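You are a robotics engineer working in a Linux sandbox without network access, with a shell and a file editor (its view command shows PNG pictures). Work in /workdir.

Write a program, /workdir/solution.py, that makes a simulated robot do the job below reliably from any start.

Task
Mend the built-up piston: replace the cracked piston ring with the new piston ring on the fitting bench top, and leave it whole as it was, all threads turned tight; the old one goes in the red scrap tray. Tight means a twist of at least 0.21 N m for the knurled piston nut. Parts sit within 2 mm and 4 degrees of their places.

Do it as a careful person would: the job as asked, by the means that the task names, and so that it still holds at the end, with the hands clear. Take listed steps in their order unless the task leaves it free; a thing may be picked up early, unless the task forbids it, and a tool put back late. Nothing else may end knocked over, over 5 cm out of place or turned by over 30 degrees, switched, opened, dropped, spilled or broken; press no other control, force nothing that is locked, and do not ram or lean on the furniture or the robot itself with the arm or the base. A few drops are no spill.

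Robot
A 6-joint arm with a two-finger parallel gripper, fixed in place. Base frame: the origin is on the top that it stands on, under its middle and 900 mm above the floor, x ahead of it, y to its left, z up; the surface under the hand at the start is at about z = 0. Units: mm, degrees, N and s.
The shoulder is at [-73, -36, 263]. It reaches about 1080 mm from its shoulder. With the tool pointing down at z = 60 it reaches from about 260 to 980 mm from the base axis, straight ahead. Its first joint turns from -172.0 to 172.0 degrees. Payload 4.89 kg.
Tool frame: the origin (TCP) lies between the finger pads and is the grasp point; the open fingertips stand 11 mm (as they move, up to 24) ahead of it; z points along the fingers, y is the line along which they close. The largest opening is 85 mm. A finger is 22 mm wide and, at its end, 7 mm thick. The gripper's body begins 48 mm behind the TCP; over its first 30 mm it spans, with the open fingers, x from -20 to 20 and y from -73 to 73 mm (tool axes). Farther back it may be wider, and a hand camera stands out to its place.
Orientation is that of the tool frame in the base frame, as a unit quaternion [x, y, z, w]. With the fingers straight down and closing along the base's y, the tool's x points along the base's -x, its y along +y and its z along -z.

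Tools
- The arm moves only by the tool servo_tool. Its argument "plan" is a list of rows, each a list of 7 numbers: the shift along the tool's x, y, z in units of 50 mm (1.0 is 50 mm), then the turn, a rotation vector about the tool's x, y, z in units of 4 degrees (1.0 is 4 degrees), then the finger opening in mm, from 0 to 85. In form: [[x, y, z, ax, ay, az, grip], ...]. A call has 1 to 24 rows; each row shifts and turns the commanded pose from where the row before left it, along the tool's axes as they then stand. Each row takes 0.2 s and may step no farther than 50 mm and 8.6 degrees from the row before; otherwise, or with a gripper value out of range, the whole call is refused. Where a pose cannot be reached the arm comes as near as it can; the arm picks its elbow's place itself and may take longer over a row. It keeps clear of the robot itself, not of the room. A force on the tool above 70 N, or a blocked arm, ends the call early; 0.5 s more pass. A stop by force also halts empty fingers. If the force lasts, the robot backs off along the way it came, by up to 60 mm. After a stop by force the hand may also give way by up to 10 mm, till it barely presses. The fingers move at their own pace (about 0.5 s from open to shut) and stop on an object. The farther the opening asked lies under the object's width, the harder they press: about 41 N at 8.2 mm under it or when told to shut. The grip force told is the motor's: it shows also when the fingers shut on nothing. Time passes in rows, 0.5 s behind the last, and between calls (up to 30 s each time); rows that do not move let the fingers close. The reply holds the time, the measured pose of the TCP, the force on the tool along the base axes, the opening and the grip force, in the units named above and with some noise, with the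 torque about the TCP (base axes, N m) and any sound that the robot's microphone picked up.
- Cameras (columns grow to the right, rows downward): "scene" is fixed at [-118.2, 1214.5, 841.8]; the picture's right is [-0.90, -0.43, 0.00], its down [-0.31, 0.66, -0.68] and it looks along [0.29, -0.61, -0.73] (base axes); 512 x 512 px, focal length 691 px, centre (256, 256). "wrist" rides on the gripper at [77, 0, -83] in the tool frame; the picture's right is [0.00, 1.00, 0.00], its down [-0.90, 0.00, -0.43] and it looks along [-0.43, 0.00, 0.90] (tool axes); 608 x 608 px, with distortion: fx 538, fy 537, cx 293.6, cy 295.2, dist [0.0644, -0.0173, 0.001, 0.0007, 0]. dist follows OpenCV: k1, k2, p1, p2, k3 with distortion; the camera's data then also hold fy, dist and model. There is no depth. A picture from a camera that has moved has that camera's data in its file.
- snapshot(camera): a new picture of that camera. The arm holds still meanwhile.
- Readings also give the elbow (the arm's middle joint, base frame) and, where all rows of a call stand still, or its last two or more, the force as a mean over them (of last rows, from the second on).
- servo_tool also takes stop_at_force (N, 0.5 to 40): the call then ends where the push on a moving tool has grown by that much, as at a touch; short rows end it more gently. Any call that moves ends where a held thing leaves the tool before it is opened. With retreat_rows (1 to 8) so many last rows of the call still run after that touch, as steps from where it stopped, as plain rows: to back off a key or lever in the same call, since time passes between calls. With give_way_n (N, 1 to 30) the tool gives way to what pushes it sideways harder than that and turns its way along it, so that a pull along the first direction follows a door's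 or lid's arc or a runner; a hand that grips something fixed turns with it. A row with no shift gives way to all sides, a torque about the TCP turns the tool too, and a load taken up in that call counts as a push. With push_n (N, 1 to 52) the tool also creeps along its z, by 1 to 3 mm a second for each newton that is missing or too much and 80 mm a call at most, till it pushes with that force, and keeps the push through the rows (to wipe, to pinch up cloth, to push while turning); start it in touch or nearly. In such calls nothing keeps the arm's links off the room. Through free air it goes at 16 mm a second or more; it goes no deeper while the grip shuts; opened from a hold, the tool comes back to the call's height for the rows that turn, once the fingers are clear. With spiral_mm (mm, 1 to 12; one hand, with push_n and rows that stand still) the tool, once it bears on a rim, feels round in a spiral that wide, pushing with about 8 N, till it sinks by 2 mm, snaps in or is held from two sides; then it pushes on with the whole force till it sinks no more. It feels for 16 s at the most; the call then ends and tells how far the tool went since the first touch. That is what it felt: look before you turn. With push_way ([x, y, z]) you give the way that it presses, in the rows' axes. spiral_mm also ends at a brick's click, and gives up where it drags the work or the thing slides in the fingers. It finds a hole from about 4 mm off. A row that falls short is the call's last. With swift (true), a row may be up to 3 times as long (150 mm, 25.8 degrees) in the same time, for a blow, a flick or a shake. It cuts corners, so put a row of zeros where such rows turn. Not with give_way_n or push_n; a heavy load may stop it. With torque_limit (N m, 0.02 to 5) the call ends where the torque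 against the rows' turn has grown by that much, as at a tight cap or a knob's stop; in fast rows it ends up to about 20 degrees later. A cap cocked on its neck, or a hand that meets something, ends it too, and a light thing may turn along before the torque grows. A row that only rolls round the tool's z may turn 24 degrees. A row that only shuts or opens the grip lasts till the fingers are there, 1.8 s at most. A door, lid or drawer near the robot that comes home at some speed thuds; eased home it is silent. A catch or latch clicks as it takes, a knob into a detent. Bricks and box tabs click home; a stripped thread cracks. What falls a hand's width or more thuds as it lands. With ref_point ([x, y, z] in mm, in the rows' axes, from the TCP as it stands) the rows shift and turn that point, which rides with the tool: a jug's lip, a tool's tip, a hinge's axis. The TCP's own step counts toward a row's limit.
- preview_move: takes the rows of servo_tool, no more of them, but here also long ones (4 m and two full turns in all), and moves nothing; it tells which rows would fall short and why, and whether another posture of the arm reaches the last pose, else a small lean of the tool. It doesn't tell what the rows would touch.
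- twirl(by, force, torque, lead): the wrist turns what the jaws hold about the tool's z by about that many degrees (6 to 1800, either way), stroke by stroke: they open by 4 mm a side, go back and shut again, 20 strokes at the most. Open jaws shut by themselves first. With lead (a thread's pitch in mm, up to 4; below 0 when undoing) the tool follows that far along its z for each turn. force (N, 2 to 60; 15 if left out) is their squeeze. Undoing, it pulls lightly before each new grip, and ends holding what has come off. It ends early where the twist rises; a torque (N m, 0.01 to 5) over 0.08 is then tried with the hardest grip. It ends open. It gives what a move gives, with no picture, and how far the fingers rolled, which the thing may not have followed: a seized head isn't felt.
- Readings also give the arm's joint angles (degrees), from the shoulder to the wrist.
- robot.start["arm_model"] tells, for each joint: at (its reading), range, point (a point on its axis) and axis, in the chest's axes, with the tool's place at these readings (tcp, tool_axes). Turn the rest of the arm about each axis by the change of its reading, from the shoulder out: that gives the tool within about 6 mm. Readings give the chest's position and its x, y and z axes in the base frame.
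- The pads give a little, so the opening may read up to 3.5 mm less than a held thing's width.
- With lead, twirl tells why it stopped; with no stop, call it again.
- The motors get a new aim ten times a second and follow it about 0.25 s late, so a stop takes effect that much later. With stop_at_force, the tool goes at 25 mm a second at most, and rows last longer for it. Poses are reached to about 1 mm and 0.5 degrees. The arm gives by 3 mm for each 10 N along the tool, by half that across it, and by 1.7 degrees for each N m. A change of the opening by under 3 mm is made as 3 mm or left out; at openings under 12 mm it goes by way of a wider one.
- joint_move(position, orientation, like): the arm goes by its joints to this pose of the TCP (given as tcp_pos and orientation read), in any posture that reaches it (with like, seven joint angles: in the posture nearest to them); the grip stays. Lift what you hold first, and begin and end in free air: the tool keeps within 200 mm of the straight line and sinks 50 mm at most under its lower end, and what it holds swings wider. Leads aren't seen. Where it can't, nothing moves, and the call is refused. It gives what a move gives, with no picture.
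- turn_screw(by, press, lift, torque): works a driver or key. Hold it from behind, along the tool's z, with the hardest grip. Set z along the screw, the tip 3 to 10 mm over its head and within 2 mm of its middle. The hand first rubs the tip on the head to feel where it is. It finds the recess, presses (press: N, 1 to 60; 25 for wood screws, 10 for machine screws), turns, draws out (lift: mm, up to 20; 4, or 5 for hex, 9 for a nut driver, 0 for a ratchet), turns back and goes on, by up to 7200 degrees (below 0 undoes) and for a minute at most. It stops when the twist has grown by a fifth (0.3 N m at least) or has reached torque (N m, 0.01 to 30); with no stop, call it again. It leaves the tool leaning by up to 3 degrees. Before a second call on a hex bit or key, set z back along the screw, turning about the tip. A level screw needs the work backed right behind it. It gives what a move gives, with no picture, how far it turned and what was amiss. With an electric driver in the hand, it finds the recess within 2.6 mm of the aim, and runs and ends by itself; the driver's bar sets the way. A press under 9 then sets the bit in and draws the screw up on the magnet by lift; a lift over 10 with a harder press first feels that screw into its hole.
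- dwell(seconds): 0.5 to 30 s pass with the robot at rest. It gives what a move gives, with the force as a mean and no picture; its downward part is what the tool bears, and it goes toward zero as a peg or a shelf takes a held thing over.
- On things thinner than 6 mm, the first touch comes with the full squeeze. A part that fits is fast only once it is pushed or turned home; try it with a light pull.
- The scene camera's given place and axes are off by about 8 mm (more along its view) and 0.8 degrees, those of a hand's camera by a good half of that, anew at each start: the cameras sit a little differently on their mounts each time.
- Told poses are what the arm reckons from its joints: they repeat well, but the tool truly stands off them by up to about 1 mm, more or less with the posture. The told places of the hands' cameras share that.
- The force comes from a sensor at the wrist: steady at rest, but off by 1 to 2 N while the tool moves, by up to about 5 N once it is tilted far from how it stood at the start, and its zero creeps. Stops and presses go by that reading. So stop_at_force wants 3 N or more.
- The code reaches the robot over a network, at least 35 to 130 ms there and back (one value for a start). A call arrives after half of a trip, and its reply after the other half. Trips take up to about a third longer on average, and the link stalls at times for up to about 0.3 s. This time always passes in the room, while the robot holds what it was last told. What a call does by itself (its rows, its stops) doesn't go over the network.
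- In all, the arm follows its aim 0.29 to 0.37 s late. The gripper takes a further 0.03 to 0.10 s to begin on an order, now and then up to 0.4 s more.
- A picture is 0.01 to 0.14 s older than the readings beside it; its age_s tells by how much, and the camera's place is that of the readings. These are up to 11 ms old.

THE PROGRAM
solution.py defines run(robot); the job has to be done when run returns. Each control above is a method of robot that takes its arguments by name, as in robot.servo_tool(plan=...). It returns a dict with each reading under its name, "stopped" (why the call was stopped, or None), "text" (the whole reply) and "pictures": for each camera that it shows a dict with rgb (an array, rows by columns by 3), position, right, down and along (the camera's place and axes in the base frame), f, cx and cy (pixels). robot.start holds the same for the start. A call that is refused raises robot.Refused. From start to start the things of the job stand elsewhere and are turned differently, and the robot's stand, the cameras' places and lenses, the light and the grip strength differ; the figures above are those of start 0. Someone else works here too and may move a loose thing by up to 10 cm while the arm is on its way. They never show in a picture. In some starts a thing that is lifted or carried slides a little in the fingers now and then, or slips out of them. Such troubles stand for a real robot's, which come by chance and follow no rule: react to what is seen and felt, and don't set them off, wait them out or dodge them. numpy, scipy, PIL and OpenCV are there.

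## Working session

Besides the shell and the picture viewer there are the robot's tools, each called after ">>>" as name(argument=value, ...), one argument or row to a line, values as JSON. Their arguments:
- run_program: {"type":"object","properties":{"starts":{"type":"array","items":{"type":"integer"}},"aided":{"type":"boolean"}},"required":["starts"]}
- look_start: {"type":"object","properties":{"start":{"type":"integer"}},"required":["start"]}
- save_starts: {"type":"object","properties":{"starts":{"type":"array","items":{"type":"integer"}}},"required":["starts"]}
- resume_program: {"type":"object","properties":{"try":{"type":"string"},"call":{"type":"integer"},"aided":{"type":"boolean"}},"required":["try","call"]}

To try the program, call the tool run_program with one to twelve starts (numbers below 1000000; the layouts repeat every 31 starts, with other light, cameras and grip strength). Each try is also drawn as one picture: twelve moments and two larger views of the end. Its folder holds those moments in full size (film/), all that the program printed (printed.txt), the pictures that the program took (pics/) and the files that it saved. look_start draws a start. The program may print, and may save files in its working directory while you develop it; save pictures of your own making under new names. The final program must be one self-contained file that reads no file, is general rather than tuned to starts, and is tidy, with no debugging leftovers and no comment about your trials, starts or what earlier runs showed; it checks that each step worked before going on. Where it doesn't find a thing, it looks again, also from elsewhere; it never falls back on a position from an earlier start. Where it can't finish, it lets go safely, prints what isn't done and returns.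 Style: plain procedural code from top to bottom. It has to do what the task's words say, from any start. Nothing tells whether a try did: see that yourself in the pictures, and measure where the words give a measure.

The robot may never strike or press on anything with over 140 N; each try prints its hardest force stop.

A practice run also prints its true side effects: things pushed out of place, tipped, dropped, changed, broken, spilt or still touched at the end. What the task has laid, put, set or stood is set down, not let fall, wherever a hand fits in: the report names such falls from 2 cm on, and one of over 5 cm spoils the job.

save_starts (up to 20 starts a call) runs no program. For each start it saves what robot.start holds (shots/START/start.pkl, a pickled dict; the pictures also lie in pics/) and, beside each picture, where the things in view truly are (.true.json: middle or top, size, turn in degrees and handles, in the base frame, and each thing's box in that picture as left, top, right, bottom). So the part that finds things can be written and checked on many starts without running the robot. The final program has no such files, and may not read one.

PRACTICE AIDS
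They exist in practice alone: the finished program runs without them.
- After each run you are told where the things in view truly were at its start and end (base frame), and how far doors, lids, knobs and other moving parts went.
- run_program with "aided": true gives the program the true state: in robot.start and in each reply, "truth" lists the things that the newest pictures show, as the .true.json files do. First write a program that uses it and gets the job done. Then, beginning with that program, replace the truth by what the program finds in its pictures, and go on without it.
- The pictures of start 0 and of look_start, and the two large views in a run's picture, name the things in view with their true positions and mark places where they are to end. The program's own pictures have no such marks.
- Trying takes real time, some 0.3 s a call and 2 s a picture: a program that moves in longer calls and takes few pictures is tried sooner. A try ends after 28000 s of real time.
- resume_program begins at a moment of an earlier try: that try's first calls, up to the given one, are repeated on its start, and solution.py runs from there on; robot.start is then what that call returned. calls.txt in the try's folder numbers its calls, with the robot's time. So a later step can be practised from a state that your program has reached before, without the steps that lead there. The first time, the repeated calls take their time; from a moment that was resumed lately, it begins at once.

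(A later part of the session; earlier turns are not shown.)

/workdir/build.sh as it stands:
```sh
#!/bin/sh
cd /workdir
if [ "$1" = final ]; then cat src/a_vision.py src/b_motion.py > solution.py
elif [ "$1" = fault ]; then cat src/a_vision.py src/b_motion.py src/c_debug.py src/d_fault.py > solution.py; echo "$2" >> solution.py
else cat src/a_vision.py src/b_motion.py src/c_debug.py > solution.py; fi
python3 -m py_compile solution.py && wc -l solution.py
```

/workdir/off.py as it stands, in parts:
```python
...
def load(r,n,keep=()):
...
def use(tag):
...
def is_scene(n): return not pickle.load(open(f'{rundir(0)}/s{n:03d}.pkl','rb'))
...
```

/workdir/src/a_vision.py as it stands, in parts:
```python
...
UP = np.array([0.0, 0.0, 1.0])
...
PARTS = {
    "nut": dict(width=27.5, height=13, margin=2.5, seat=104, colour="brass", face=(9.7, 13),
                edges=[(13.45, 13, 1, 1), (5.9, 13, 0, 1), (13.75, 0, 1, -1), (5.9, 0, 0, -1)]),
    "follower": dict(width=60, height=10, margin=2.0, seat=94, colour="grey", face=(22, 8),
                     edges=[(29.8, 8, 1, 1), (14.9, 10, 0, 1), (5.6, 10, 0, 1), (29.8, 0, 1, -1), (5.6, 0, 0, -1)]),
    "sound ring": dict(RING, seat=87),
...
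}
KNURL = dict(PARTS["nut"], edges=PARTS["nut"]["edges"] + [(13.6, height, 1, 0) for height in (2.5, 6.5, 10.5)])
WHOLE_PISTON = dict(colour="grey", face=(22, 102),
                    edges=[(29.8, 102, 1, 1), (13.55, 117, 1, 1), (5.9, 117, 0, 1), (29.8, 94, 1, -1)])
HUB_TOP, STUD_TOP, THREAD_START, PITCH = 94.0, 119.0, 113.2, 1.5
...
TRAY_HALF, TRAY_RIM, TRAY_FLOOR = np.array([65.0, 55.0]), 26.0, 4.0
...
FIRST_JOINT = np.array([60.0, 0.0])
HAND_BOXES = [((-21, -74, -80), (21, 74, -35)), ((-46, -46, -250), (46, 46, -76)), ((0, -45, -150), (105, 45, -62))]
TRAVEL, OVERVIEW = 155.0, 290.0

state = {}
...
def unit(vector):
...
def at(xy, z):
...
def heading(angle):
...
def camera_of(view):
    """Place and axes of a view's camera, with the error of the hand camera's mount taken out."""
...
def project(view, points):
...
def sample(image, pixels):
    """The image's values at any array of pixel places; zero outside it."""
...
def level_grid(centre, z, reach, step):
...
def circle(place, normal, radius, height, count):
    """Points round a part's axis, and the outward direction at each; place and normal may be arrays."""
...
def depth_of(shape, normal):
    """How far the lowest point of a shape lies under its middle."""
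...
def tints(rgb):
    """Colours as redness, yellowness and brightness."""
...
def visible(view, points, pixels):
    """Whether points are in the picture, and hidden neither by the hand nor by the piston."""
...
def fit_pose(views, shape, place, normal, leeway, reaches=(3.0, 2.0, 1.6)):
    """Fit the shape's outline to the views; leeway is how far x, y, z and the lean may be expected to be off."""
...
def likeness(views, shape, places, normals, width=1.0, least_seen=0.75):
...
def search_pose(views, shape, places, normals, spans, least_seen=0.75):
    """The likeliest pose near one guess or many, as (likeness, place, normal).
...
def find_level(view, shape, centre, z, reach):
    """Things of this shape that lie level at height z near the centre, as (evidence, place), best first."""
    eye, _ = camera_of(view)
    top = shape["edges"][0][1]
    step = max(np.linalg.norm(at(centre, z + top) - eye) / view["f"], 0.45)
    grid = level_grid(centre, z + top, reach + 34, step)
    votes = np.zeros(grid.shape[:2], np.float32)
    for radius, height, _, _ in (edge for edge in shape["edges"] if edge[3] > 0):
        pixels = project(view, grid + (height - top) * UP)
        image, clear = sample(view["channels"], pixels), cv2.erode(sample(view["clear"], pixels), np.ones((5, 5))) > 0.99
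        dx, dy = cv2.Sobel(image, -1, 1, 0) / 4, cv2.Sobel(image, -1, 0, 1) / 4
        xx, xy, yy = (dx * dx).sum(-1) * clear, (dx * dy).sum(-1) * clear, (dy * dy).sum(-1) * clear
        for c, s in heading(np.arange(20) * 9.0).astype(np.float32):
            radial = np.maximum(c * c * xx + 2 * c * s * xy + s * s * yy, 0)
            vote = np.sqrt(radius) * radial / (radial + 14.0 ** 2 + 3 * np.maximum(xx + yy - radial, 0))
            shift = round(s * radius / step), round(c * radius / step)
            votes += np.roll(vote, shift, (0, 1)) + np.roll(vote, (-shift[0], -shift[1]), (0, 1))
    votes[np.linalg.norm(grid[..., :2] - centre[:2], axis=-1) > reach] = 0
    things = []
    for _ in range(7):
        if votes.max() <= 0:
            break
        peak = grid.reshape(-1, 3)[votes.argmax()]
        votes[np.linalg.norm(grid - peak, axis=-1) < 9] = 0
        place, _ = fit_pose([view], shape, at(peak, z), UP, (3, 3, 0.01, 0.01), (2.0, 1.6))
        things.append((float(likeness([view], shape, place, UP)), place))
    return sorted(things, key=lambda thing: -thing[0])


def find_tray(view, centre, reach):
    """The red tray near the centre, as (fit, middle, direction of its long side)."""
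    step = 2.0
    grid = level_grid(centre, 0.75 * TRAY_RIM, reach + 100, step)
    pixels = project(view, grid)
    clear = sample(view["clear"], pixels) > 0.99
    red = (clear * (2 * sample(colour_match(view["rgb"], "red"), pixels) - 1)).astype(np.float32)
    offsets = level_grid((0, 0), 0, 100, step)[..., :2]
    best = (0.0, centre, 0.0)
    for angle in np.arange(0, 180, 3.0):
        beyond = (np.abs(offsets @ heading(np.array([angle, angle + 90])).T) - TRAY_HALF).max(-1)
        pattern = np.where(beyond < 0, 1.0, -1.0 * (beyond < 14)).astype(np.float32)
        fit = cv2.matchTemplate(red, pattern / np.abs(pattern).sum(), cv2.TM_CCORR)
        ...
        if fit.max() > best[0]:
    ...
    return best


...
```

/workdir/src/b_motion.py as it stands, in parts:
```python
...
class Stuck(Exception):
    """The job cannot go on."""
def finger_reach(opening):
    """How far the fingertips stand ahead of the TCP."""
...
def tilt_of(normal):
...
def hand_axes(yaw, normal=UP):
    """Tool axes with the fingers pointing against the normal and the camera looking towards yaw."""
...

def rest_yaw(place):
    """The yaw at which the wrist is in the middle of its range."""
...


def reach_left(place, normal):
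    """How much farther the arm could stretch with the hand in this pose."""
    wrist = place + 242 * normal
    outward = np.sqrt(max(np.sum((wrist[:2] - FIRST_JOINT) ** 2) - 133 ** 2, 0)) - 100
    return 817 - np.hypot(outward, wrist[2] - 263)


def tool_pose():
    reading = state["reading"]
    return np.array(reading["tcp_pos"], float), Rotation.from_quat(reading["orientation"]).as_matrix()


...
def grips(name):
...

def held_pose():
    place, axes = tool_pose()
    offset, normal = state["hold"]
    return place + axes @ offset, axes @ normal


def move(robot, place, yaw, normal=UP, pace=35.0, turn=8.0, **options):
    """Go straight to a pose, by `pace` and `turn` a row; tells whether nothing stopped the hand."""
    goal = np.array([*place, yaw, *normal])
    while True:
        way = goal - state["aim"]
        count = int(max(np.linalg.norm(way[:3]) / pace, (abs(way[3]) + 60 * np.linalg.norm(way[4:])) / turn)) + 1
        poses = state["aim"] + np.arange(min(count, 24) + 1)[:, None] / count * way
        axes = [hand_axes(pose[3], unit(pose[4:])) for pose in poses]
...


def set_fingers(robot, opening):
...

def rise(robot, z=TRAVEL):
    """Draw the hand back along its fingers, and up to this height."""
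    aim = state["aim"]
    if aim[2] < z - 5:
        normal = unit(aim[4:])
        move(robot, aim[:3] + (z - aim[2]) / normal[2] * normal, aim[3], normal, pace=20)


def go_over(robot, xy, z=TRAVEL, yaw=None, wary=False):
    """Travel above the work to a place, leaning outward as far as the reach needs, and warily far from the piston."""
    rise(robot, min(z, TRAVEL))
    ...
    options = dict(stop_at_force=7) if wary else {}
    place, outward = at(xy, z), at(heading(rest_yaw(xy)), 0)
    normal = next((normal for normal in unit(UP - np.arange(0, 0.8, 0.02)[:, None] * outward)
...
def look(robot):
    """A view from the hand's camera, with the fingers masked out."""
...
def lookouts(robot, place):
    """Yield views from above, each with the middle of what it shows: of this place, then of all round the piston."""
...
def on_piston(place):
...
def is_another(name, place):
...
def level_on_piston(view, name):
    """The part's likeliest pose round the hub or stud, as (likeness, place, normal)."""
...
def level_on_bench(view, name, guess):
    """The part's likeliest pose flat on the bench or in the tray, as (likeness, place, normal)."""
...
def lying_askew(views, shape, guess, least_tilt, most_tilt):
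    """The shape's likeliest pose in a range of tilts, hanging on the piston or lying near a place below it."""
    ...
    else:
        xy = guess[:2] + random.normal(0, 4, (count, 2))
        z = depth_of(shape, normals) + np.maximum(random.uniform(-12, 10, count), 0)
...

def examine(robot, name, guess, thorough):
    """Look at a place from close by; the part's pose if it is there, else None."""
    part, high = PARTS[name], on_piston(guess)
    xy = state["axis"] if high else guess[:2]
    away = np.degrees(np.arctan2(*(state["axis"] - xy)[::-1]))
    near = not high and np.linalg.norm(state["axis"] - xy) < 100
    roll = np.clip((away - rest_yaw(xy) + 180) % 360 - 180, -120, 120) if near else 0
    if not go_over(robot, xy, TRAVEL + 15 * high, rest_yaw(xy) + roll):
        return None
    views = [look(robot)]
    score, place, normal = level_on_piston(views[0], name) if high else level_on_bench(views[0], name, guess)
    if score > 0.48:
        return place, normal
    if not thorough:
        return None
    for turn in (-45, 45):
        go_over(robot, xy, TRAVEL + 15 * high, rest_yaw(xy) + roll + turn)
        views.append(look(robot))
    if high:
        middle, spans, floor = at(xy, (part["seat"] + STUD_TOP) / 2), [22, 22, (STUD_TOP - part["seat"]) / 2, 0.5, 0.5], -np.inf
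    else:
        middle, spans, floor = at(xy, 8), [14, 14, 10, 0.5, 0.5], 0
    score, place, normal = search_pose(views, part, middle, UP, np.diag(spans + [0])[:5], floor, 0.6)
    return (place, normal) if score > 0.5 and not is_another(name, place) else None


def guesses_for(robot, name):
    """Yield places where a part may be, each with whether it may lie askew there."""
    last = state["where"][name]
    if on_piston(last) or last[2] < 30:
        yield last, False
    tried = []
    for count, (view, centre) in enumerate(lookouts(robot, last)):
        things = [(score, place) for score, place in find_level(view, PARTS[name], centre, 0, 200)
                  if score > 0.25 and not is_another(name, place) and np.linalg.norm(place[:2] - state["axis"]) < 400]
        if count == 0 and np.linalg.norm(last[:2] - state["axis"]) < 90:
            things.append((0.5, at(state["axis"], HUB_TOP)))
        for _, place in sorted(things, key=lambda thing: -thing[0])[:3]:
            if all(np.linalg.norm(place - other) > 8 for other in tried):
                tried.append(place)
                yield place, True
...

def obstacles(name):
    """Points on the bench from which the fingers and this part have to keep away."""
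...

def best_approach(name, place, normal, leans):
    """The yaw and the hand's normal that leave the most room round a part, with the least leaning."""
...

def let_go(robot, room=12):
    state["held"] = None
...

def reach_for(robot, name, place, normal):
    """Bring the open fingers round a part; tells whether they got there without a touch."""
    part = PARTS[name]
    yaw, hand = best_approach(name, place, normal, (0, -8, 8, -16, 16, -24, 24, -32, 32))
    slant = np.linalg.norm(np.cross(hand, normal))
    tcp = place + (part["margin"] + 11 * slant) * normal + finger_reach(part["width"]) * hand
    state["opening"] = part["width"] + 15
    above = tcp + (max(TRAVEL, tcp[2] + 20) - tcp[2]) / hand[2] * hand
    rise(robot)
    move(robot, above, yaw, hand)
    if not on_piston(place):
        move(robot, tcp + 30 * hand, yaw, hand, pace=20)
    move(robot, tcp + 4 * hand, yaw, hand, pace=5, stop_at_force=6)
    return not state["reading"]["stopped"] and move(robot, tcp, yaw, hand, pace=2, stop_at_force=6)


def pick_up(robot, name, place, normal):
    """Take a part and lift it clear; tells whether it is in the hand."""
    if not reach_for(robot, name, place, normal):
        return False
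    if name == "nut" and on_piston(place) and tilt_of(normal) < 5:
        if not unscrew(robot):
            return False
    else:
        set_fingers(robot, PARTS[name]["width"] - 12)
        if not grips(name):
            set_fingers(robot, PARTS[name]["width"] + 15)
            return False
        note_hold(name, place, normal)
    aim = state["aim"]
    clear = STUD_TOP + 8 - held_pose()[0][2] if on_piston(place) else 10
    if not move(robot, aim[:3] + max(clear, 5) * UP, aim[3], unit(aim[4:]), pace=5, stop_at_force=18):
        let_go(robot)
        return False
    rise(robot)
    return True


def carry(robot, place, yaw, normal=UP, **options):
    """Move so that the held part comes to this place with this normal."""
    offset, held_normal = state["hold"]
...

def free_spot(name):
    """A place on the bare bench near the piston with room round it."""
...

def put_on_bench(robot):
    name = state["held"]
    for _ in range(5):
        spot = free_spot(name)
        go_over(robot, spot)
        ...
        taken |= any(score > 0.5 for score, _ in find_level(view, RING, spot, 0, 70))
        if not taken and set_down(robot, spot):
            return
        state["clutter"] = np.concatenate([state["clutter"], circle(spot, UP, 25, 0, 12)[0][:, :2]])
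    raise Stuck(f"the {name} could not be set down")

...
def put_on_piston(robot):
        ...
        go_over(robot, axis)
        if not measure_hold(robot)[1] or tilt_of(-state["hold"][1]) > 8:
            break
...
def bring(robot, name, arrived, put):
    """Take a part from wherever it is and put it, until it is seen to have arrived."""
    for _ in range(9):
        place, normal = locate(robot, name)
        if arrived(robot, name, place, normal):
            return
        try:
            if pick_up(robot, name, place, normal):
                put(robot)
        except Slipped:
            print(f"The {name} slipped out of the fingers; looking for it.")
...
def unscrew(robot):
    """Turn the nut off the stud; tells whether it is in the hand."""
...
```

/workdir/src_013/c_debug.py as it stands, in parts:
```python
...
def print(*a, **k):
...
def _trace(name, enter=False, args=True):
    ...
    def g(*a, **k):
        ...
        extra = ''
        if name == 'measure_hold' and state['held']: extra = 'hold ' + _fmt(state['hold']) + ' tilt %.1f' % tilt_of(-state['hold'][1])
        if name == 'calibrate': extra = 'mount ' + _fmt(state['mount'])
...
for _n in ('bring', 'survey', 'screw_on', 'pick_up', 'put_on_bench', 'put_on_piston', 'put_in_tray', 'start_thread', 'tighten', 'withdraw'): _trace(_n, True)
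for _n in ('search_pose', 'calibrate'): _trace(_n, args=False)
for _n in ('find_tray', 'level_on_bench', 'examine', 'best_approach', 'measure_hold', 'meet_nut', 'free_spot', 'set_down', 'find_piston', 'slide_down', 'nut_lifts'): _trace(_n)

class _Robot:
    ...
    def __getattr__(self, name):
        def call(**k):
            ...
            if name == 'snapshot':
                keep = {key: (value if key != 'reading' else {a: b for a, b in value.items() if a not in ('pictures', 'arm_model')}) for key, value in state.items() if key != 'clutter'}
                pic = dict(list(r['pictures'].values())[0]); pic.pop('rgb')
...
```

```bash
cd /workdir && python3 - <<'E'
def rep(a,b):
    global s
    assert s.count(a)==1,(a,s.count(a))
    s=s.replace(a,b)
def cut(a,b,new):
    global s
    i=s.index(a); j=s.index(b,i); s=s[:i]+new+s[j:]
p='src/a_vision.py'; s=open(p).read()
rep('''def find_tray(''','''def yellowest(view, centre, reach):
    """The place on the bench near the centre that looks most like brass."""
    grid = level_grid(centre, 12, reach, 3.0)
    pixels = project(view, grid)
    yellowness = tints(sample(view["rgb"], pixels))[1] * visible(view, grid, pixels)
    return at(grid.reshape(-1, 3)[cv2.blur(yellowness, (5, 5)).argmax()], 0)


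def find_tray(''')
rep('''TRAVEL, OVERVIEW = 155.0, 290.0''','''CAMERA_DOWN, CAMERA_UP = -38, 56
TRAVEL, OVERVIEW = 155.0, 290.0''')
open(p,'w').write(s)

p='src/b_motion.py'; s=open(p).read()
rep('''def rest_yaw(place):''','''def leaning(yaw, lean):
    """The normal of a hand that leans about the line along which it closes; a lean above zero lifts the camera."""
    upward, forward = heading(lean)
    return at(forward * heading(yaw), upward)


def rest_yaw(place):''')
cut('def reach_left','def tool_pose','''def reach_left(place, normal):
    """How much farther the arm could stretch, or its wrist sink, with the hand in this pose."""
    wrist = place + 242 * normal
    outward = heading(rest_yaw(wrist))
    tip_out, tip_up = unit(np.array([normal[:2] @ outward, normal[2]]))
    distance, height = (wrist[:2] - FIRST_JOINT) @ outward - 100 * tip_up, wrist[2] + 100 * tip_out
    return min(817 - np.hypot(distance, height - 263), height - 135)


''')
cut('def held_pose','def move(','''def held_pose():
    """Place and normal of the held part; its hold is its offset from the TCP, and the lean that makes it level."""
    place, axes = tool_pose()
    offset, lean = state["hold"]
    return place + axes @ offset, axes[:, [2, 0]] @ (heading(lean) * [-1, 1])


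def sag():
    """How much lower the held part hangs for sitting askew in the fingers."""
    return PARTS[state["held"]]["width"] / 2 * abs(heading(state["hold"][1])[1]) if state["held"] else 0


''')
cut('def rise(','def go_over','''def rise(robot, z=TRAVEL):
    """Draw the hand up to this height, along its fingers unless they lean far."""
    aim, z = state["aim"], z + sag()
    if aim[2] < z - 5:
        normal = unit(aim[4:])
        way = normal if tilt_of(normal) < 42 else UP
        move(robot, aim[:3] + (z - aim[2]) / way[2] * way, aim[3], normal, pace=20)


''')
rep("place, outward = at(xy, z), at(","place, outward = at(xy, z + sag()), at(")
cut('def examine(','def obstacles(','''def examine(robot, name, guess, thorough):
    """Look at a place from close by, from three sides if the part may lie askew; its pose if it is there, else None."""
    part, high = PARTS[name], on_piston(guess)
    xy = state["axis"] if high else guess[:2]
    away = np.degrees(np.arctan2(*(state["axis"] - xy)[::-1]))
    near = not high and np.linalg.norm(state["axis"] - xy) < 100
    roll = np.clip((away - rest_yaw(xy) + 180) % 360 - 180, -120, 120) if near else 0
    views = []
    for turn in (0, -50, 50) if thorough else (0,):
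        if not go_over(robot, xy, TRAVEL + 15 * high, rest_yaw(xy) + roll + turn):
            return None
        views.append(look(robot))
    score, place, normal = level_on_piston(views[0], name) if high else level_on_bench(views[0], name, guess)
    if thorough:
        score = likeness(views, part, place, normal, least_seen=0.5)
        ways_to_lie = [(part, 0, 50)] + ([] if high else OVERTURNED.get(name, []))
        for shape, least_tilt, most_tilt in ways_to_lie:
            pose = lying_askew(views, shape, guess, least_tilt, most_tilt)
            sunken = high and pose[1][2] < part["seat"] - 4
            if pose[0] > score + 0.06 and not sunken:
                score, place, normal = pose
    return (place, normal) if score > 0.48 and not is_another(name, place) else None


def guesses_for(robot, name, sure):
    """Yield places where a part may be, each with whether it may lie askew there."""
    last = state["where"][name]
    if on_piston(last) or last[2] < 30:
        yield last, not sure
    tried = []
    for count, (view, centre) in enumerate(lookouts(robot, last)):
        things = find_level(view, PARTS[name], centre, 0, 200)
        if name == "nut":
            things.append((0.4, yellowest(view, centre, 200)))
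        if count == 0 and np.linalg.norm(last[:2] - state["axis"]) < 90:
            things.append((0.5, at(state["axis"], HUB_TOP)))
        things = [(score, place) for score, place in things
                  if score > 0.25 and not is_another(name, place) and np.linalg.norm(place[:2] - state["axis"]) < 400]
        for _, place in sorted(things, key=lambda thing: -thing[0])[:3]:
            if all(np.linalg.norm(place - other) > 8 for other in tried):
                tried.append(place)
                yield place, True


def locate(robot, name, sure=True):
    """Find a part, beginning where it was last, and return its place and normal."""
    for guess, thorough in guesses_for(robot, name, sure):
        pose = examine(robot, name, guess, thorough)
        if pose:
            state["where"][name] = pose[0]
            return pose
    raise Stuck(f"the {name} was not found")


# ---------------------------------------------------------------- handling parts

''')
cut('def best_approach(','def let_go(','''def best_approach(name, middle, ways, most_lean):
    """The yaw and lean that leave the most room round a part; ways are yaws, each with the lean that would suit."""
    half, tree = PARTS[name]["width"] / 2, obstacles(name)
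    piston = np.concatenate([circle(at(state["axis"], 0), UP, radius, z, 24)[0]
                             for radius, z in ((31, 50), (31, 68), (31, 86), (31, 104), (14, STUD_TOP))])
    nearby = tree.data[tree.query_ball_point(middle[:2], 180)[::3]]
    things = np.concatenate([piston, np.insert(nearby, 2, TRAY_RIM, 1)])
    tips = np.array([(x, side * (half + 11), 0) for x in (-9, 0, 9) for side in (-1, 1)])
    options = []
    for yaw, suited in ways:
        roll = (yaw - rest_yaw(middle) + 180) % 360 - 180
        for lean in np.unique(np.clip([suited, *range(-40, 60, 4)], CAMERA_DOWN, most_lean)):
            hand = leaning(yaw, lean)
            axes, tcp = hand_axes(yaw, hand), middle + 18 * hand
            local, fingertips = (things - tcp) @ axes, (middle + tips @ axes.T)[:, :2]
            if on_piston(middle):
                body, fingers = 15, np.linalg.norm(fingertips - state["axis"], axis=1).min() - 8
            else:
                body = min(np.linalg.norm(local - np.clip(local, *box), axis=1).min() for box in HAND_BOXES)
                body = min(body, np.linalg.norm(local[:len(piston), :2], axis=1).min() - half + 4)
                fingers = tree.query(fingertips)[0].min()
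            room = 100 * min(body, 3) + 6 * min(body, 12) + 0.3 * min(body, 30) + 4 * min(fingers, 9) + 0.6 * min(fingers, 22)
            left_over = lean - suited
            strain = abs(left_over) + 3 * abs(left_over - np.clip(left_over, CAMERA_DOWN, CAMERA_UP)) + 0.05 * abs(roll)
            options.append((room + 3 * min(reach_left(tcp + 30 * UP, hand), 25) - strain, rest_yaw(middle) + roll, lean))
    return max(options)[1:]


def all_round(place, lean):
    return [(rest_yaw(place) + roll, lean) for roll in range(-160, 161, 8)]


def measure_hold(robot):
    """See how the part sits in the fingers; returns the view, and whether the part was made out."""
    view, axes, part = look(robot), tool_pose()[1], PARTS[state["held"]]
    expected, normal = held_pose()
    spans = np.zeros((4, 6))
    spans[:3, :3], spans[3, 3:] = (axes * [7, 1.5, 5]).T, 0.35 * np.cross(normal, axes[:, 1])
    score, place, normal = search_pose([view], part, expected, normal, spans)
    if score < 0.45:
        return view, False
    if abs(place[2] - expected[2]) < 1.8:
        # One picture tells distance poorly, so a part that has not plainly slid keeps the height at which it was taken.
        sight = place - camera_of(view)[0]
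        place, normal = fit_pose([view], part, place + sight * (expected[2] - place[2]) / sight[2], normal, (2, 2, 0.01, 4))
    note_hold(state["held"], place, normal)
    return view, True


def note_hold(name, place, normal):
    tcp, axes = tool_pose()
    lean = np.degrees(np.arctan2(normal @ axes[:, 0], -normal @ axes[:, 2]))
    state["held"], state["hold"] = name, (axes.T @ (place - tcp), lean if abs(lean) > 1.2 else 0.0)


''')
cut('def reach_for(','def free_spot(','''def reach_for(robot, name, place, normal):
    """Bring the open fingers round a part; tells whether they got there without a touch."""
    part, tilt = PARTS[name], tilt_of(normal)
    downhill = np.degrees(np.arctan2(normal[1], normal[0]))
    ways = [(downhill, tilt), (downhill + 180, -tilt)] if 5 < tilt < 175 else all_round(place, -180 * (tilt > 90))
    yaw, lean = best_approach(name, place + part["height"] / 2 * normal, ways, -CAMERA_DOWN)
    hand = leaning(yaw, lean)
    if normal @ hand < 0:
        place, normal = place + part["height"] * normal, -normal
    # Fingers that meet the part at a slant take its widest place with their lower corners.
    sideways = hand_axes(yaw, hand)[:, 0]
    slant = sideways @ normal
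    shift = np.clip(36 * slant, -9, 9)
    tip = place + (part["margin"] + (11 - abs(shift)) * abs(slant)) * normal + shift * sideways
    tcp = tip + (finger_reach(part["width"]) - 3 * abs(slant) * np.hypot(*normal[:2])) * hand
    state["opening"] = part["width"] + 15
    rise(robot)
    move(robot, tcp + (max(TRAVEL, tcp[2] + 20) - tcp[2]) / hand[2] * hand, yaw, hand)
    if not on_piston(place):
        move(robot, tcp + 30 * hand, yaw, hand, pace=20)
    move(robot, tcp + 4 * hand, yaw, hand, pace=5, stop_at_force=6)
    return not state["reading"]["stopped"] and move(robot, tcp, yaw, hand, pace=2, stop_at_force=6)


def pick_up(robot, name, place, normal):
    """Take a part and lift it clear; tells whether it is in the hand."""
    part = PARTS[name]
    if not reach_for(robot, name, place, normal):
        return False
    if name == "nut" and on_piston(place) and np.linalg.norm(place[:2] - state["axis"]) < 4:
        if not unscrew(robot):
            return False
    else:
        set_fingers(robot, part["width"] - 12)
        if not grips(name):
            set_fingers(robot, part["width"] + 15)
            return False
        tcp, axes = tool_pose()
        note_hold(name, place - (place - tcp) @ axes[:, 1] * axes[:, 1], normal)
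    aim = state["aim"]
    clear = STUD_TOP + 8 - held_pose()[0][2] + depth_of(part, held_pose()[1]) if on_piston(place) else 10
    if not move(robot, aim[:3] + max(clear, 5) * UP, aim[3], unit(aim[4:]), pace=5, stop_at_force=18):
        let_go(robot)
        return False
    rise(robot)
    return True


def carry(robot, place, yaw, lean=None, **options):
    """Move so that the held part comes to this place, and is level there unless the hand's lean is given."""
    offset, levelling = state["hold"]
    hand = leaning(yaw, levelling if lean is None else lean)
    return move(robot, place - hand_axes(yaw, hand) @ offset, yaw, hand, **options)


def set_down(robot, spot):
    """Lower the held part, as level as can be, until it is borne, and let go; returns its pose, or None if it is kept."""
    name, levelling = state["held"], state["hold"][1]
    yaw, lean = best_approach(name, spot + 5 * UP, all_round(spot, levelling), CAMERA_UP)
    normal = leaning(yaw, lean - levelling)
    place = spot + depth_of(PARTS[name], normal) * UP - depth_of(PARTS[name], UP) * normal
    go_over(robot, place, yaw=yaw)
    carry(robot, place + 32 * UP, yaw, lean, pace=20)
    for depth, pace in ((-6, 5), (4, 2), (12, 2)):
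        if not carry(robot, place - depth * UP, yaw, lean, pace=pace, stop_at_force=4):
            break
    pose = held_pose() if state["reading"]["stopped"] and held_pose()[0][2] < place[2] + 4.5 else None
    if pose:
        state["where"][name] = at(pose[0], 0)
        let_go(robot, 10)
    rise(robot)
    return pose


''')
rep('''def put_on_bench(robot):
''','''def put_on_bench(robot):
    """Lay the held part on a free spot; one that was upside down comes to stand on its rim first, and is taken anew."""
''')
rep('''        if not taken and set_down(robot, spot):
            return
        state["clutter"] = np.concatenate([state["clutter"], circle(spot, UP, 25, 0, 12)[0][:, :2]])
''','''        pose = None if taken else set_down(robot, spot)
        if not pose:
            state["clutter"] = np.concatenate([state["clutter"], circle(spot, UP, 25, 0, 12)[0][:, :2]])
        elif tilt_of(pose[1]) < 75 or not pick_up(robot, name, *pose):
            return
''')
rep('''tilt_of(-state["hold"][1]) > 8''','''abs(state["hold"][1]) > 8''')
rep('''    for _ in range(9):
        place, normal = locate(robot, name)
        if arrived(robot, name, place, normal):
            return
        try:
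            if pick_up(robot, name, place, normal):
                put(robot)
''','''    sure = True
    for _ in range(10):
        place, normal = locate(robot, name, sure)
        if arrived(robot, name, place, normal):
            return
        sure = False
        try:
            if pick_up(robot, name, place, normal):
                put(robot)
                sure = tilt_of(normal) < 5
''')
open(p,'w').write(s)
p='src/a_vision.py'; s=open(p).read()
rep('''KNURL = dict(PARTS["nut"], edges=PARTS["nut"]["edges"] + [(13.6, height, 1, 0) for height in (2.5, 6.5, 10.5)])
''','''# Shapes and ranges of tilt for parts that have fallen over; edges with no face stand for the ridges of the knurl.
KNURL = [(13.6, height, 1, 0) for height in (2.5, 6.5, 10.5)]
OVERTURNED = {"nut": [(dict(PARTS["nut"], edges=PARTS["nut"]["edges"] + KNURL), 55, 90)],
              "follower": [(PARTS["follower"], 150, 180)]}
''')
open(p,'w').write(s)
p='src/c_debug.py'; s=open(p).read()
rep(""" + ' tilt %.1f' % tilt_of(-state['hold'][1])""","")
rep("for _n in ('search_pose', 'calibrate'):","for _n in ('search_pose', 'calibrate', 'best_approach'):")
rep("'examine', 'best_approach', ","'examine', ")
open(p,'w').write(s)
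E
sed -i 's/best_approach\\|//' lg.sh; ./build.sh
```

```text
1203 solution.py
```

```bash
cd /workdir && python3 - <<'E'
def rep(a,b):
    global s
    assert s.count(a)==1,(a,s.count(a))
    s=s.replace(a,b)
p='src/b_motion.py'; s=open(p).read()
rep('''        count = int(max(np.linalg.norm(way[:3]) / pace, (abs(way[3]) + 60 * np.linalg.norm(way[4:])) / turn)) + 1
''','''        swing = np.degrees(np.linalg.norm(way[4:]) / np.linalg.norm(goal[4:] - way[4:] / 2))
        count = int(max(np.linalg.norm(way[:3]) / pace, (abs(way[3]) + 1.05 * swing) / turn)) + 1
''')
open(p,'w').write(s)
import pickle,glob
st=pickle.load(open(glob.glob('shots/*/start.pkl')[0],'rb'))
print([ (j['at'],j['range']) for j in st['arm_model']['joints']] if isinstance(st['arm_model'],dict) and 'joints' in st['arm_model'] else str(st['arm_model'])[:900])
E
cat > t19.py <<'E'
exec(open('/workdir/off.py').read())
for st,n in [(0,17),(0,18),(13,18),(4,18),(6,17),(1,17),(15,18),(2,18)]:
    use(f'013_start{st}')
    if is_scene(n): continue
    v=load(0,n); tcp,ax=tool_pose(); c=tcp[:2]+50*heading(rest_yaw(tcp))
    g=yellowest(v,c,200)
    print(st,n,tcp,g,[(c,tl) for k,c,_,tl in things(v) if k=='nut'])
use('013_start4'); v=load(0,33); state['held']=None
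t=time.time(); print(best_approach('follower',np.array([192.8,548,7]),[(115,171),(295,-171)],38),rest_yaw(np.array([192.8,548,7])),time.time()-t)
spot=free_spot('follower'); t=time.time(); print(spot,rest_yaw(spot),best_approach('follower',spot+5*UP,all_round(spot,142),56),time.time()-t)
print(best_approach('follower',spot+5*UP,all_round(spot,-180),38),best_approach('follower',spot+5*UP,all_round(spot,0),38),best_approach('follower',spot+5*UP,all_round(spot,1.5),56))
E
python3 t19.py
```

```text
{'at': [-32.34, -1.31, 0.0, 106.3, 105.01, 90.03, -32.35], 'range': [[-170.0, 170.0], [-95.0, 112.0], [0.0, 0.0], [2.0, 164.0], [-66.0, 273.0], [-170.0, 170.0], [-175.0, 175.0]], 'point': [[60.0, 0.0, 0.0], [133.8, 116.6, 0.0], [133.8, 116.6, 0.0], [55.5, 11.1, 424.9], [375.4, -191.5, 323.6], [443.4, -84.2, 323.6], [527.9, -137.7, 223.6]], 'axis': [[0.0, 0.0, 1.0], [0.535, 0.8449, 0.0], [0.0, 0.0, 0.0], [0.535, 0.8449, 0.0], [-0.535, -0.8449, 0.0], [-0.8449, 0.535, -0.0005], [0.0002, -0.0006, -1.0]], 'slides': [False, False, False, False, False, False, False], 'tcp': [527.9, -137.8, 81.6], 'tool_axes': [[-1.0, -0.0001, -0.0002], [-0.0001, 1.0, -0.0006], [0.0002, -0.0006, -1.0]]}
0 17 [ 95.8 623.6 260.4] [ 88.23 674.76   0.  ] [(array([ 90., 680.,  13.]), 90)]
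0 18 [144.6 670.2 170.1] [ 88.51 681.6    0.  ] [(array([ 90., 680.,  13.]), 90)]
13 18 [126.4 545.7 259.8] [132.27 643.4    0.  ] [(array([138., 633.,  14.]), 77)]
4 18 [151.1 575.7 260.1] [196.98 673.     0.  ] [(array([182., 673.,  12.]), 27)]
6 17 [497.7 259.2 260.3] [545.89 245.54   0.  ] [(array([541., 248.,  11.]), 161)]
1 17 [100.5 549.7 260.1] [182.1 657.2   0. ] [(array([180., 656.,   7.]), 0)]
15 18 [507.9 238.4 260. ] [592.65 204.5    0.  ] [(array([587., 205.,   7.]), 180)]
2 18 [ 636.5 -114.4  260.4] [ 757.07 -107.98    0.  ] [(array([ 754., -110.,    7.]), 180)]
(np.float64(115.0), np.int64(-4)) 62.73467451616404 0.022884607315063477
[113.42 487.71   0.  ] 68.02013384145305 (np.float64(-11.979866158546955), np.int64(56)) 0.2400820255279541
(np.float64(-3.9798661585469546), np.int64(-38)) (np.float64(68.02013384145305), np.int64(0)) (np.float64(68.02013384145305), np.float64(1.5))
```

```bash
cd /workdir && python3 - <<'E'
def rep(a,b):
    global s
    assert s.count(a)==1,(a,s.count(a))
    s=s.replace(a,b)
p='src/b_motion.py'; s=open(p).read()
rep('''            strain = abs(left_over) + 3 * abs(left_over - np.clip(left_over, CAMERA_DOWN, CAMERA_UP)) + 0.05 * abs(roll)
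''','''            strain = (abs(left_over) + 3 * abs(left_over - np.clip(left_over, CAMERA_DOWN, CAMERA_UP))
                      + 0.05 * abs(roll) + 20 * max(abs(roll) - 160, 0))
''')
rep('''    yaw, lean = best_approach(name, spot + 5 * UP, all_round(spot, levelling), CAMERA_UP)
''','''    can_be_righted = CAMERA_DOWN - 92 < levelling < CAMERA_UP + 92
    suited = levelling if can_be_righted else levelling - 180 * np.sign(levelling)
    yaw, lean = best_approach(name, spot + 5 * UP, all_round(spot, suited), CAMERA_UP)
''')
rep('''    for _ in range(5):
        spot = free_spot(name)''','''    for _ in range(7):
        spot = free_spot(name)''')
rep("random.normal(0, 4, (count, 2))","random.normal(0, 5, (count, 2))")
open(p,'w').write(s)
E
./build.sh fault "SALT=1; MODE='piston'; SPAN=(8,32); WHICH=list(PARTS); WHEN=('put_on_bench','put_on_piston','put_in_tray')"
```

```text
1241 solution.py
```

>>> run_program(
  starts=[0,1,2,4,6,13],
  aided=true,
)

```text
start 0: the program ran to its end; ended at 3737 s after 2348 calls; force stops 0; side effects: none; picture: runs/015_start0/film.png
truly, at the start (base frame, mm): piston ring middle [36.0, 708.0, 4.0], turned 40.0 degrees; bronze spacer ring middle [144.0, 670.0, 82.0], turned 90.0 degrees; piston ring middle [144.0, 670.0, 90.0], turned 90.0 degrees; piston follower middle [144.0, 670.0, 99.0], turned 90.0 degrees; knurled piston nut middle [144.0, 670.0, 110.0], turned 90.0 degrees; cracked piston ring middle [144.0, 670.0, 74.0], turned 90.0 degrees; scrap tray top [204.0, 914.0, 4.0], turned 115.0 degrees; ear defenders middle [-296.0, 490.0, 418.0], turned -90.0 degrees; steel parts dish middle [-176.0, 300.0, 21.0], turned 90.0 degrees; job card middle [-136.0, 470.0, 0.0], turned 96.0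 degrees; ink pad middle [-136.0, 640.0, 8.0], turned 90.0 degrees
truly, at the end (base frame, mm): piston ring middle [144.0, 670.0, 74.0], turned 71.0 degrees; bronze spacer ring middle [145.0, 670.0, 82.0], turned -71.0 degrees; piston ring middle [145.0, 670.0, 91.0], turned 67.0 degrees; piston follower middle [145.0, 670.0, 99.0], turned -84.0 degrees; knurled piston nut middle [145.0, 670.0, 111.0], turned -169.0 degrees; cracked piston ring middle [205.0, 919.0, 8.0], turned 141.0 degrees; scrap tray top [204.0, 914.0, 4.0], turned 115.0 degrees; red scrap tray middle [204.0, 914.0, 13.0], turned 115.0 degrees; rubber stamp middle [-136.0, 770.0, 39.0], turned 90.0 degrees; ink pad middle [-161.0, 646.0, 8.0], turned 89.0 degrees; job card middle [-136.0, 470.0, 0.0], turned 96.0 degrees
Stopped: the nut could not be tightened on its seat. Not done: fit and tighten the nut.
END t 3736.8 calls 2348 pics 200 cpu 320.652069671

start 1: the program ran to its end; ended at 710 s after 243 calls; force stops 0; side effects: ring cracked was dropped, not set down; picture: runs/015_start1/film.png
truly, at the start (base frame, mm): piston ring middle [74.0, 366.0, 4.0], turned 53.0 degrees; bronze spacer ring middle [94.0, 570.0, 82.0], turned 90.0 degrees; piston ring middle [94.0, 570.0, 90.0], turned 90.0 degrees; piston follower middle [94.0, 570.0, 99.0], turned 90.0 degrees; knurled piston nut middle [94.0, 570.0, 110.0], turned 90.0 degrees; cracked piston ring middle [94.0, 570.0, 74.0], turned 90.0 degrees; scrap tray top [154.0, 784.0, 4.0], turned 106.0 degrees; red scrap tray middle [154.0, 784.0, 13.0], turned 106.0 degrees
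truly, at the end (base frame, mm): piston ring middle [74.0, 366.0, 4.0], turned 53.0 degrees; bronze spacer ring middle [208.0, 493.0, 5.0], turned 144.0 degrees; piston ring middle [-32.0, 515.0, 4.0], turned 85.0 degrees; piston follower middle [-27.0, 635.0, 5.0], turned 90.0 degrees; knurled piston nut middle [247.0, 696.0, 7.0], turned 140.0 degrees; scrap tray top [161.0, 786.0, 4.0], turned 110.0 degrees; red scrap tray middle [161.0, 786.0, 13.0], turned 110.0 degrees; ink pad middle [-186.0, 540.0, 8.0], turned 90.0 degrees; rubber stamp middle [-186.0, 670.0, 39.0], turned 90.0 degrees; second fitting bench drawer middle [82.0, 673.0, -122.0], slid to 0.0 (shut 0.0, open 445.0); job card middle [-186.0, 370.0, 0.0], turned 96.0 degrees
truly, parts that move: second fitting bench drawer slides from 0 (shut) to 445 (open) mm: 0 at the start, 0 to 0 on the way, 0 at the end; left fitting bench drawer slides from 0 (shut) to 445 (open) mm: 0 at the start, 0 to 0 on the way, 0 at the end
Stopped: the cracked ring was not found. Not done: put the cracked ring in the tray; fit the new ring; fit the spacer; fit the sound ring; fit the follower; fit and tighten the nut.
END t 710.1 calls 243 pics 74 cpu 170.321700457

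start 2: the program ran to its end; ended at 1284 s after 502 calls; force stops 0; side effects: none; picture: runs/015_start2/film.png
truly, at the start (base frame, mm): piston ring middle [572.0, -45.0, 4.0], turned -114.0 degrees; bronze spacer ring middle [670.0, -144.0, 82.0], turned 0.0 degrees; piston ring middle [670.0, -144.0, 90.0], turned 0.0 degrees; piston follower middle [670.0, -144.0, 99.0], turned 0.0 degrees; knurled piston nut middle [670.0, -144.0, 110.0], turned 0.0 degrees; cracked piston ring middle [670.0, -144.0, 74.0], turned 0.0 degrees; scrap tray top [865.0, -214.0, 4.0], turned -37.0 degrees; pipe wrench middle [770.0, 303.0, 341.0], turned -71.0 degrees; job card middle [470.0, 136.0, 0.0], turned 6.0 degrees; ink pad middle [640.0, 136.0, 8.0], turned 0.0 degrees; steel parts dish middle [300.0, 176.0, 21.0], turned 0.0 degrees; rubber stamp middle [770.0, 136.0, 39.0], turned 0.0 degrees
truly, at the end (base frame, mm): piston ring middle [669.0, -144.0, 74.0], turned -151.0 degrees; bronze spacer ring middle [670.0, -144.0, 82.0], turned -108.0 degrees; piston ring middle [670.0, -143.0, 91.0], turned 112.0 degrees; piston follower middle [670.0, -144.0, 99.0], turned -6.0 degrees; knurled piston nut middle [663.0, -165.0, 115.0], turned 143.0 degrees; cracked piston ring middle [864.0, -212.0, 8.0], turned 119.0 degrees; scrap tray top [865.0, -214.0, 4.0], turned -37.0 degrees; pipe wrench middle [770.0, 303.0, 341.0], turned -71.0 degrees; rubber stamp middle [770.0, 136.0, 39.0], turned 0.0 degrees; ink pad middle [640.0, 136.0, 8.0], turned 0.0 degrees; bench lamp plug middle [930.0, 338.0, 120.0], turned 0.0 degrees; job card middle [470.0, 136.0, 0.0], turned 6.0 degrees; bench lamp cord middle [1031.0, 285.0, 15.0]; red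 scrap tray middle [865.0, -214.0, 13.0], turned -37.0 degrees; bench lamp middle [1150.0, 67.0, 228.0], turned -15.0 degrees
truly, parts that move: second fitting bench drawer slides from 0 (shut) to 445 (open) mm: 0 at the start, 0 to 0 on the way, 0 at the end; left fitting bench drawer slides from 0 (shut) to 445 (open) mm: 0 at the start, 0 to 0 on the way, 0 at the end
Stopped: the nut was not found. Not done: fit and tighten the nut.
END t 1283.4 calls 502 pics 145 cpu 294.229557322

start 4: the program ran to its end; ended at 1337 s after 551 calls; force stops 0; side effects: none; picture: runs/015_start4/film.png
truly, at the start (base frame, mm): piston ring middle [257.0, 612.0, 4.0], turned 107.0 degrees; bronze spacer ring middle [144.0, 621.0, 82.0], turned 90.0 degrees; piston ring middle [144.0, 621.0, 90.0], turned 90.0 degrees; piston follower middle [144.0, 621.0, 99.0], turned 90.0 degrees; knurled piston nut middle [144.0, 621.0, 110.0], turned 90.0 degrees; cracked piston ring middle [144.0, 621.0, 73.0], turned 90.0 degrees; scrap tray top [227.0, 767.0, 4.0], turned 82.0 degrees; ear defenders middle [-296.0, 441.0, 418.0], turned -90.0 degrees
truly, at the end (base frame, mm): piston ring middle [144.0, 621.0, 73.0], turned 76.0 degrees; bronze spacer ring middle [144.0, 621.0, 82.0], turned 88.0 degrees; piston ring middle [145.0, 620.0, 90.0], turned -55.0 degrees; piston follower middle [144.0, 620.0, 99.0], turned 90.0 degrees; knurled piston nut middle [144.0, 621.0, 110.0], turned 41.0 degrees; cracked piston ring middle [227.0, 767.0, 8.0], turned 51.0 degrees; scrap tray top [227.0, 767.0, 4.0], turned 82.0 degrees; red scrap tray middle [227.0, 767.0, 13.0], turned 82.0 degrees; ink pad middle [-136.0, 591.0, 8.0], turned 90.0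 degrees; rubber stamp middle [-136.0, 721.0, 39.0], turned 90.0 degrees; second fitting bench drawer middle [133.0, 724.0, -123.0], slid to 0.0 (shut 0.0, open 445.0); job card middle [-136.0, 421.0, 0.0], turned 96.0 degrees
truly, parts that move: second fitting bench drawer slides from 0 (shut) to 445 (open) mm: 0 at the start, 0 to 0 on the way, 0 at the end
The piston is mended and its nut is tight.
END t 1337.2 calls 551 pics 135 cpu 237.462437497

start 6: the program ran to its end; ended at 1396 s after 587 calls; force stops 0; side effects: none; picture: runs/015_start6/film.png
truly, at the start (base frame, mm): piston ring middle [429.0, 266.0, 4.0], turned 160.0 degrees; bronze spacer ring middle [574.0, 303.0, 82.0], turned 45.0 degrees; piston ring middle [574.0, 303.0, 91.0], turned 45.0 degrees; piston follower middle [574.0, 303.0, 99.0], turned 45.0 degrees; knurled piston nut middle [574.0, 303.0, 110.0], turned 45.0 degrees; cracked piston ring middle [574.0, 303.0, 74.0], turned 45.0 degrees
truly, at the end (base frame, mm): piston ring middle [574.0, 302.0, 74.0], turned -70.0 degrees; bronze spacer ring middle [574.0, 303.0, 82.0], turned -8.0 degrees; piston ring middle [575.0, 303.0, 90.0], turned 42.0 degrees; piston follower middle [574.0, 302.0, 99.0], turned 93.0 degrees; knurled piston nut middle [574.0, 303.0, 110.0], turned 78.0 degrees; cracked piston ring middle [736.0, 497.0, 8.0], turned -133.0 degrees; scrap tray top [736.0, 496.0, 4.0], turned 68.0 degrees; red scrap tray middle [736.0, 496.0, 13.0], turned 68.0 degrees; ink pad middle [355.0, 479.0, 8.0], turned 45.0 degrees; rubber stamp middle [447.0, 571.0, 39.0], turned 45.0 degrees; second fitting bench drawer middle [639.0, 384.0, -122.0], slid to 0.0 (shut 0.0, open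 445.0); job card middle [235.0, 359.0, 0.0], turned 51.0 degrees
truly, parts that move: second fitting bench drawer slides from 0 (shut) to 445 (open) mm: 0 at the start, 0 to 0 on the way, 0 at the end; left fitting bench drawer slides from 0 (shut) to 445 (open) mm: 0 at the start, 0 to 0 on the way, 0 at the end; third fitting bench drawer slides from 0 (shut) to 445 (open) mm: 0 at the start, 0 to 0 on the way, 0 at the end
The piston is mended and its nut is tight.
END t 1395.8 calls 587 pics 142 cpu 264.443373548

start 13: the program ran to its end; ended at 771 s after 269 calls; force stops 0; side effects: ring cracked was dropped, not set down; picture: runs/015_start13/film.png
truly, at the start (base frame, mm): piston ring middle [1.0, 448.0, 3.0], turned -131.0 degrees; bronze spacer ring middle [144.0, 570.0, 82.0], turned 90.0 degrees; piston ring middle [144.0, 570.0, 90.0], turned 90.0 degrees; piston follower middle [144.0, 570.0, 99.0], turned 90.0 degrees; knurled piston nut middle [144.0, 570.0, 110.0], turned 90.0 degrees; cracked piston ring middle [144.0, 570.0, 73.0], turned 90.0 degrees; scrap tray top [101.0, 709.0, 4.0], turned 84.0 degrees; pipe wrench middle [-304.0, 670.0, 341.0], turned 19.0 degrees; ear defenders middle [-296.0, 390.0, 418.0], turned -90.0 degrees; rubber stamp middle [-137.0, 670.0, 39.0], turned 90.0 degrees; ink pad middle [-136.0, 540.0, 8.0], turned 90.0 degrees; job card middle [-136.0, 370.0, 0.0], turned 96.0 degrees; red scrap tray middle [101.0, 709.0, 13.0], turned 84.0 degrees
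truly, at the end (base frame, mm): piston ring middle [1.0, 448.0, 3.0], turned -131.0 degrees; bronze spacer ring middle [198.0, 649.0, 5.0], turned -158.0 degrees; piston ring middle [258.0, 648.0, 3.0], turned 72.0 degrees; piston follower middle [258.0, 491.0, 5.0], turned -155.0 degrees; knurled piston nut middle [144.0, 430.0, 6.0], turned 116.0 degrees; scrap tray top [101.0, 709.0, 4.0], turned 84.0 degrees; red scrap tray middle [101.0, 709.0, 13.0], turned 84.0 degrees; ink pad middle [-136.0, 540.0, 8.0], turned 90.0 degrees; rubber stamp middle [-137.0, 670.0, 39.0], turned 90.0 degrees; job card middle [-136.0, 370.0, 0.0], turned 96.0 degrees
Stopped: the cracked ring was not found. Not done: put the cracked ring in the tray; fit the new ring; fit the spacer; fit the sound ring; fit the follower; fit and tighten the nut.
END t 771.4 calls 269 pics 82 cpu 182.072211442
```

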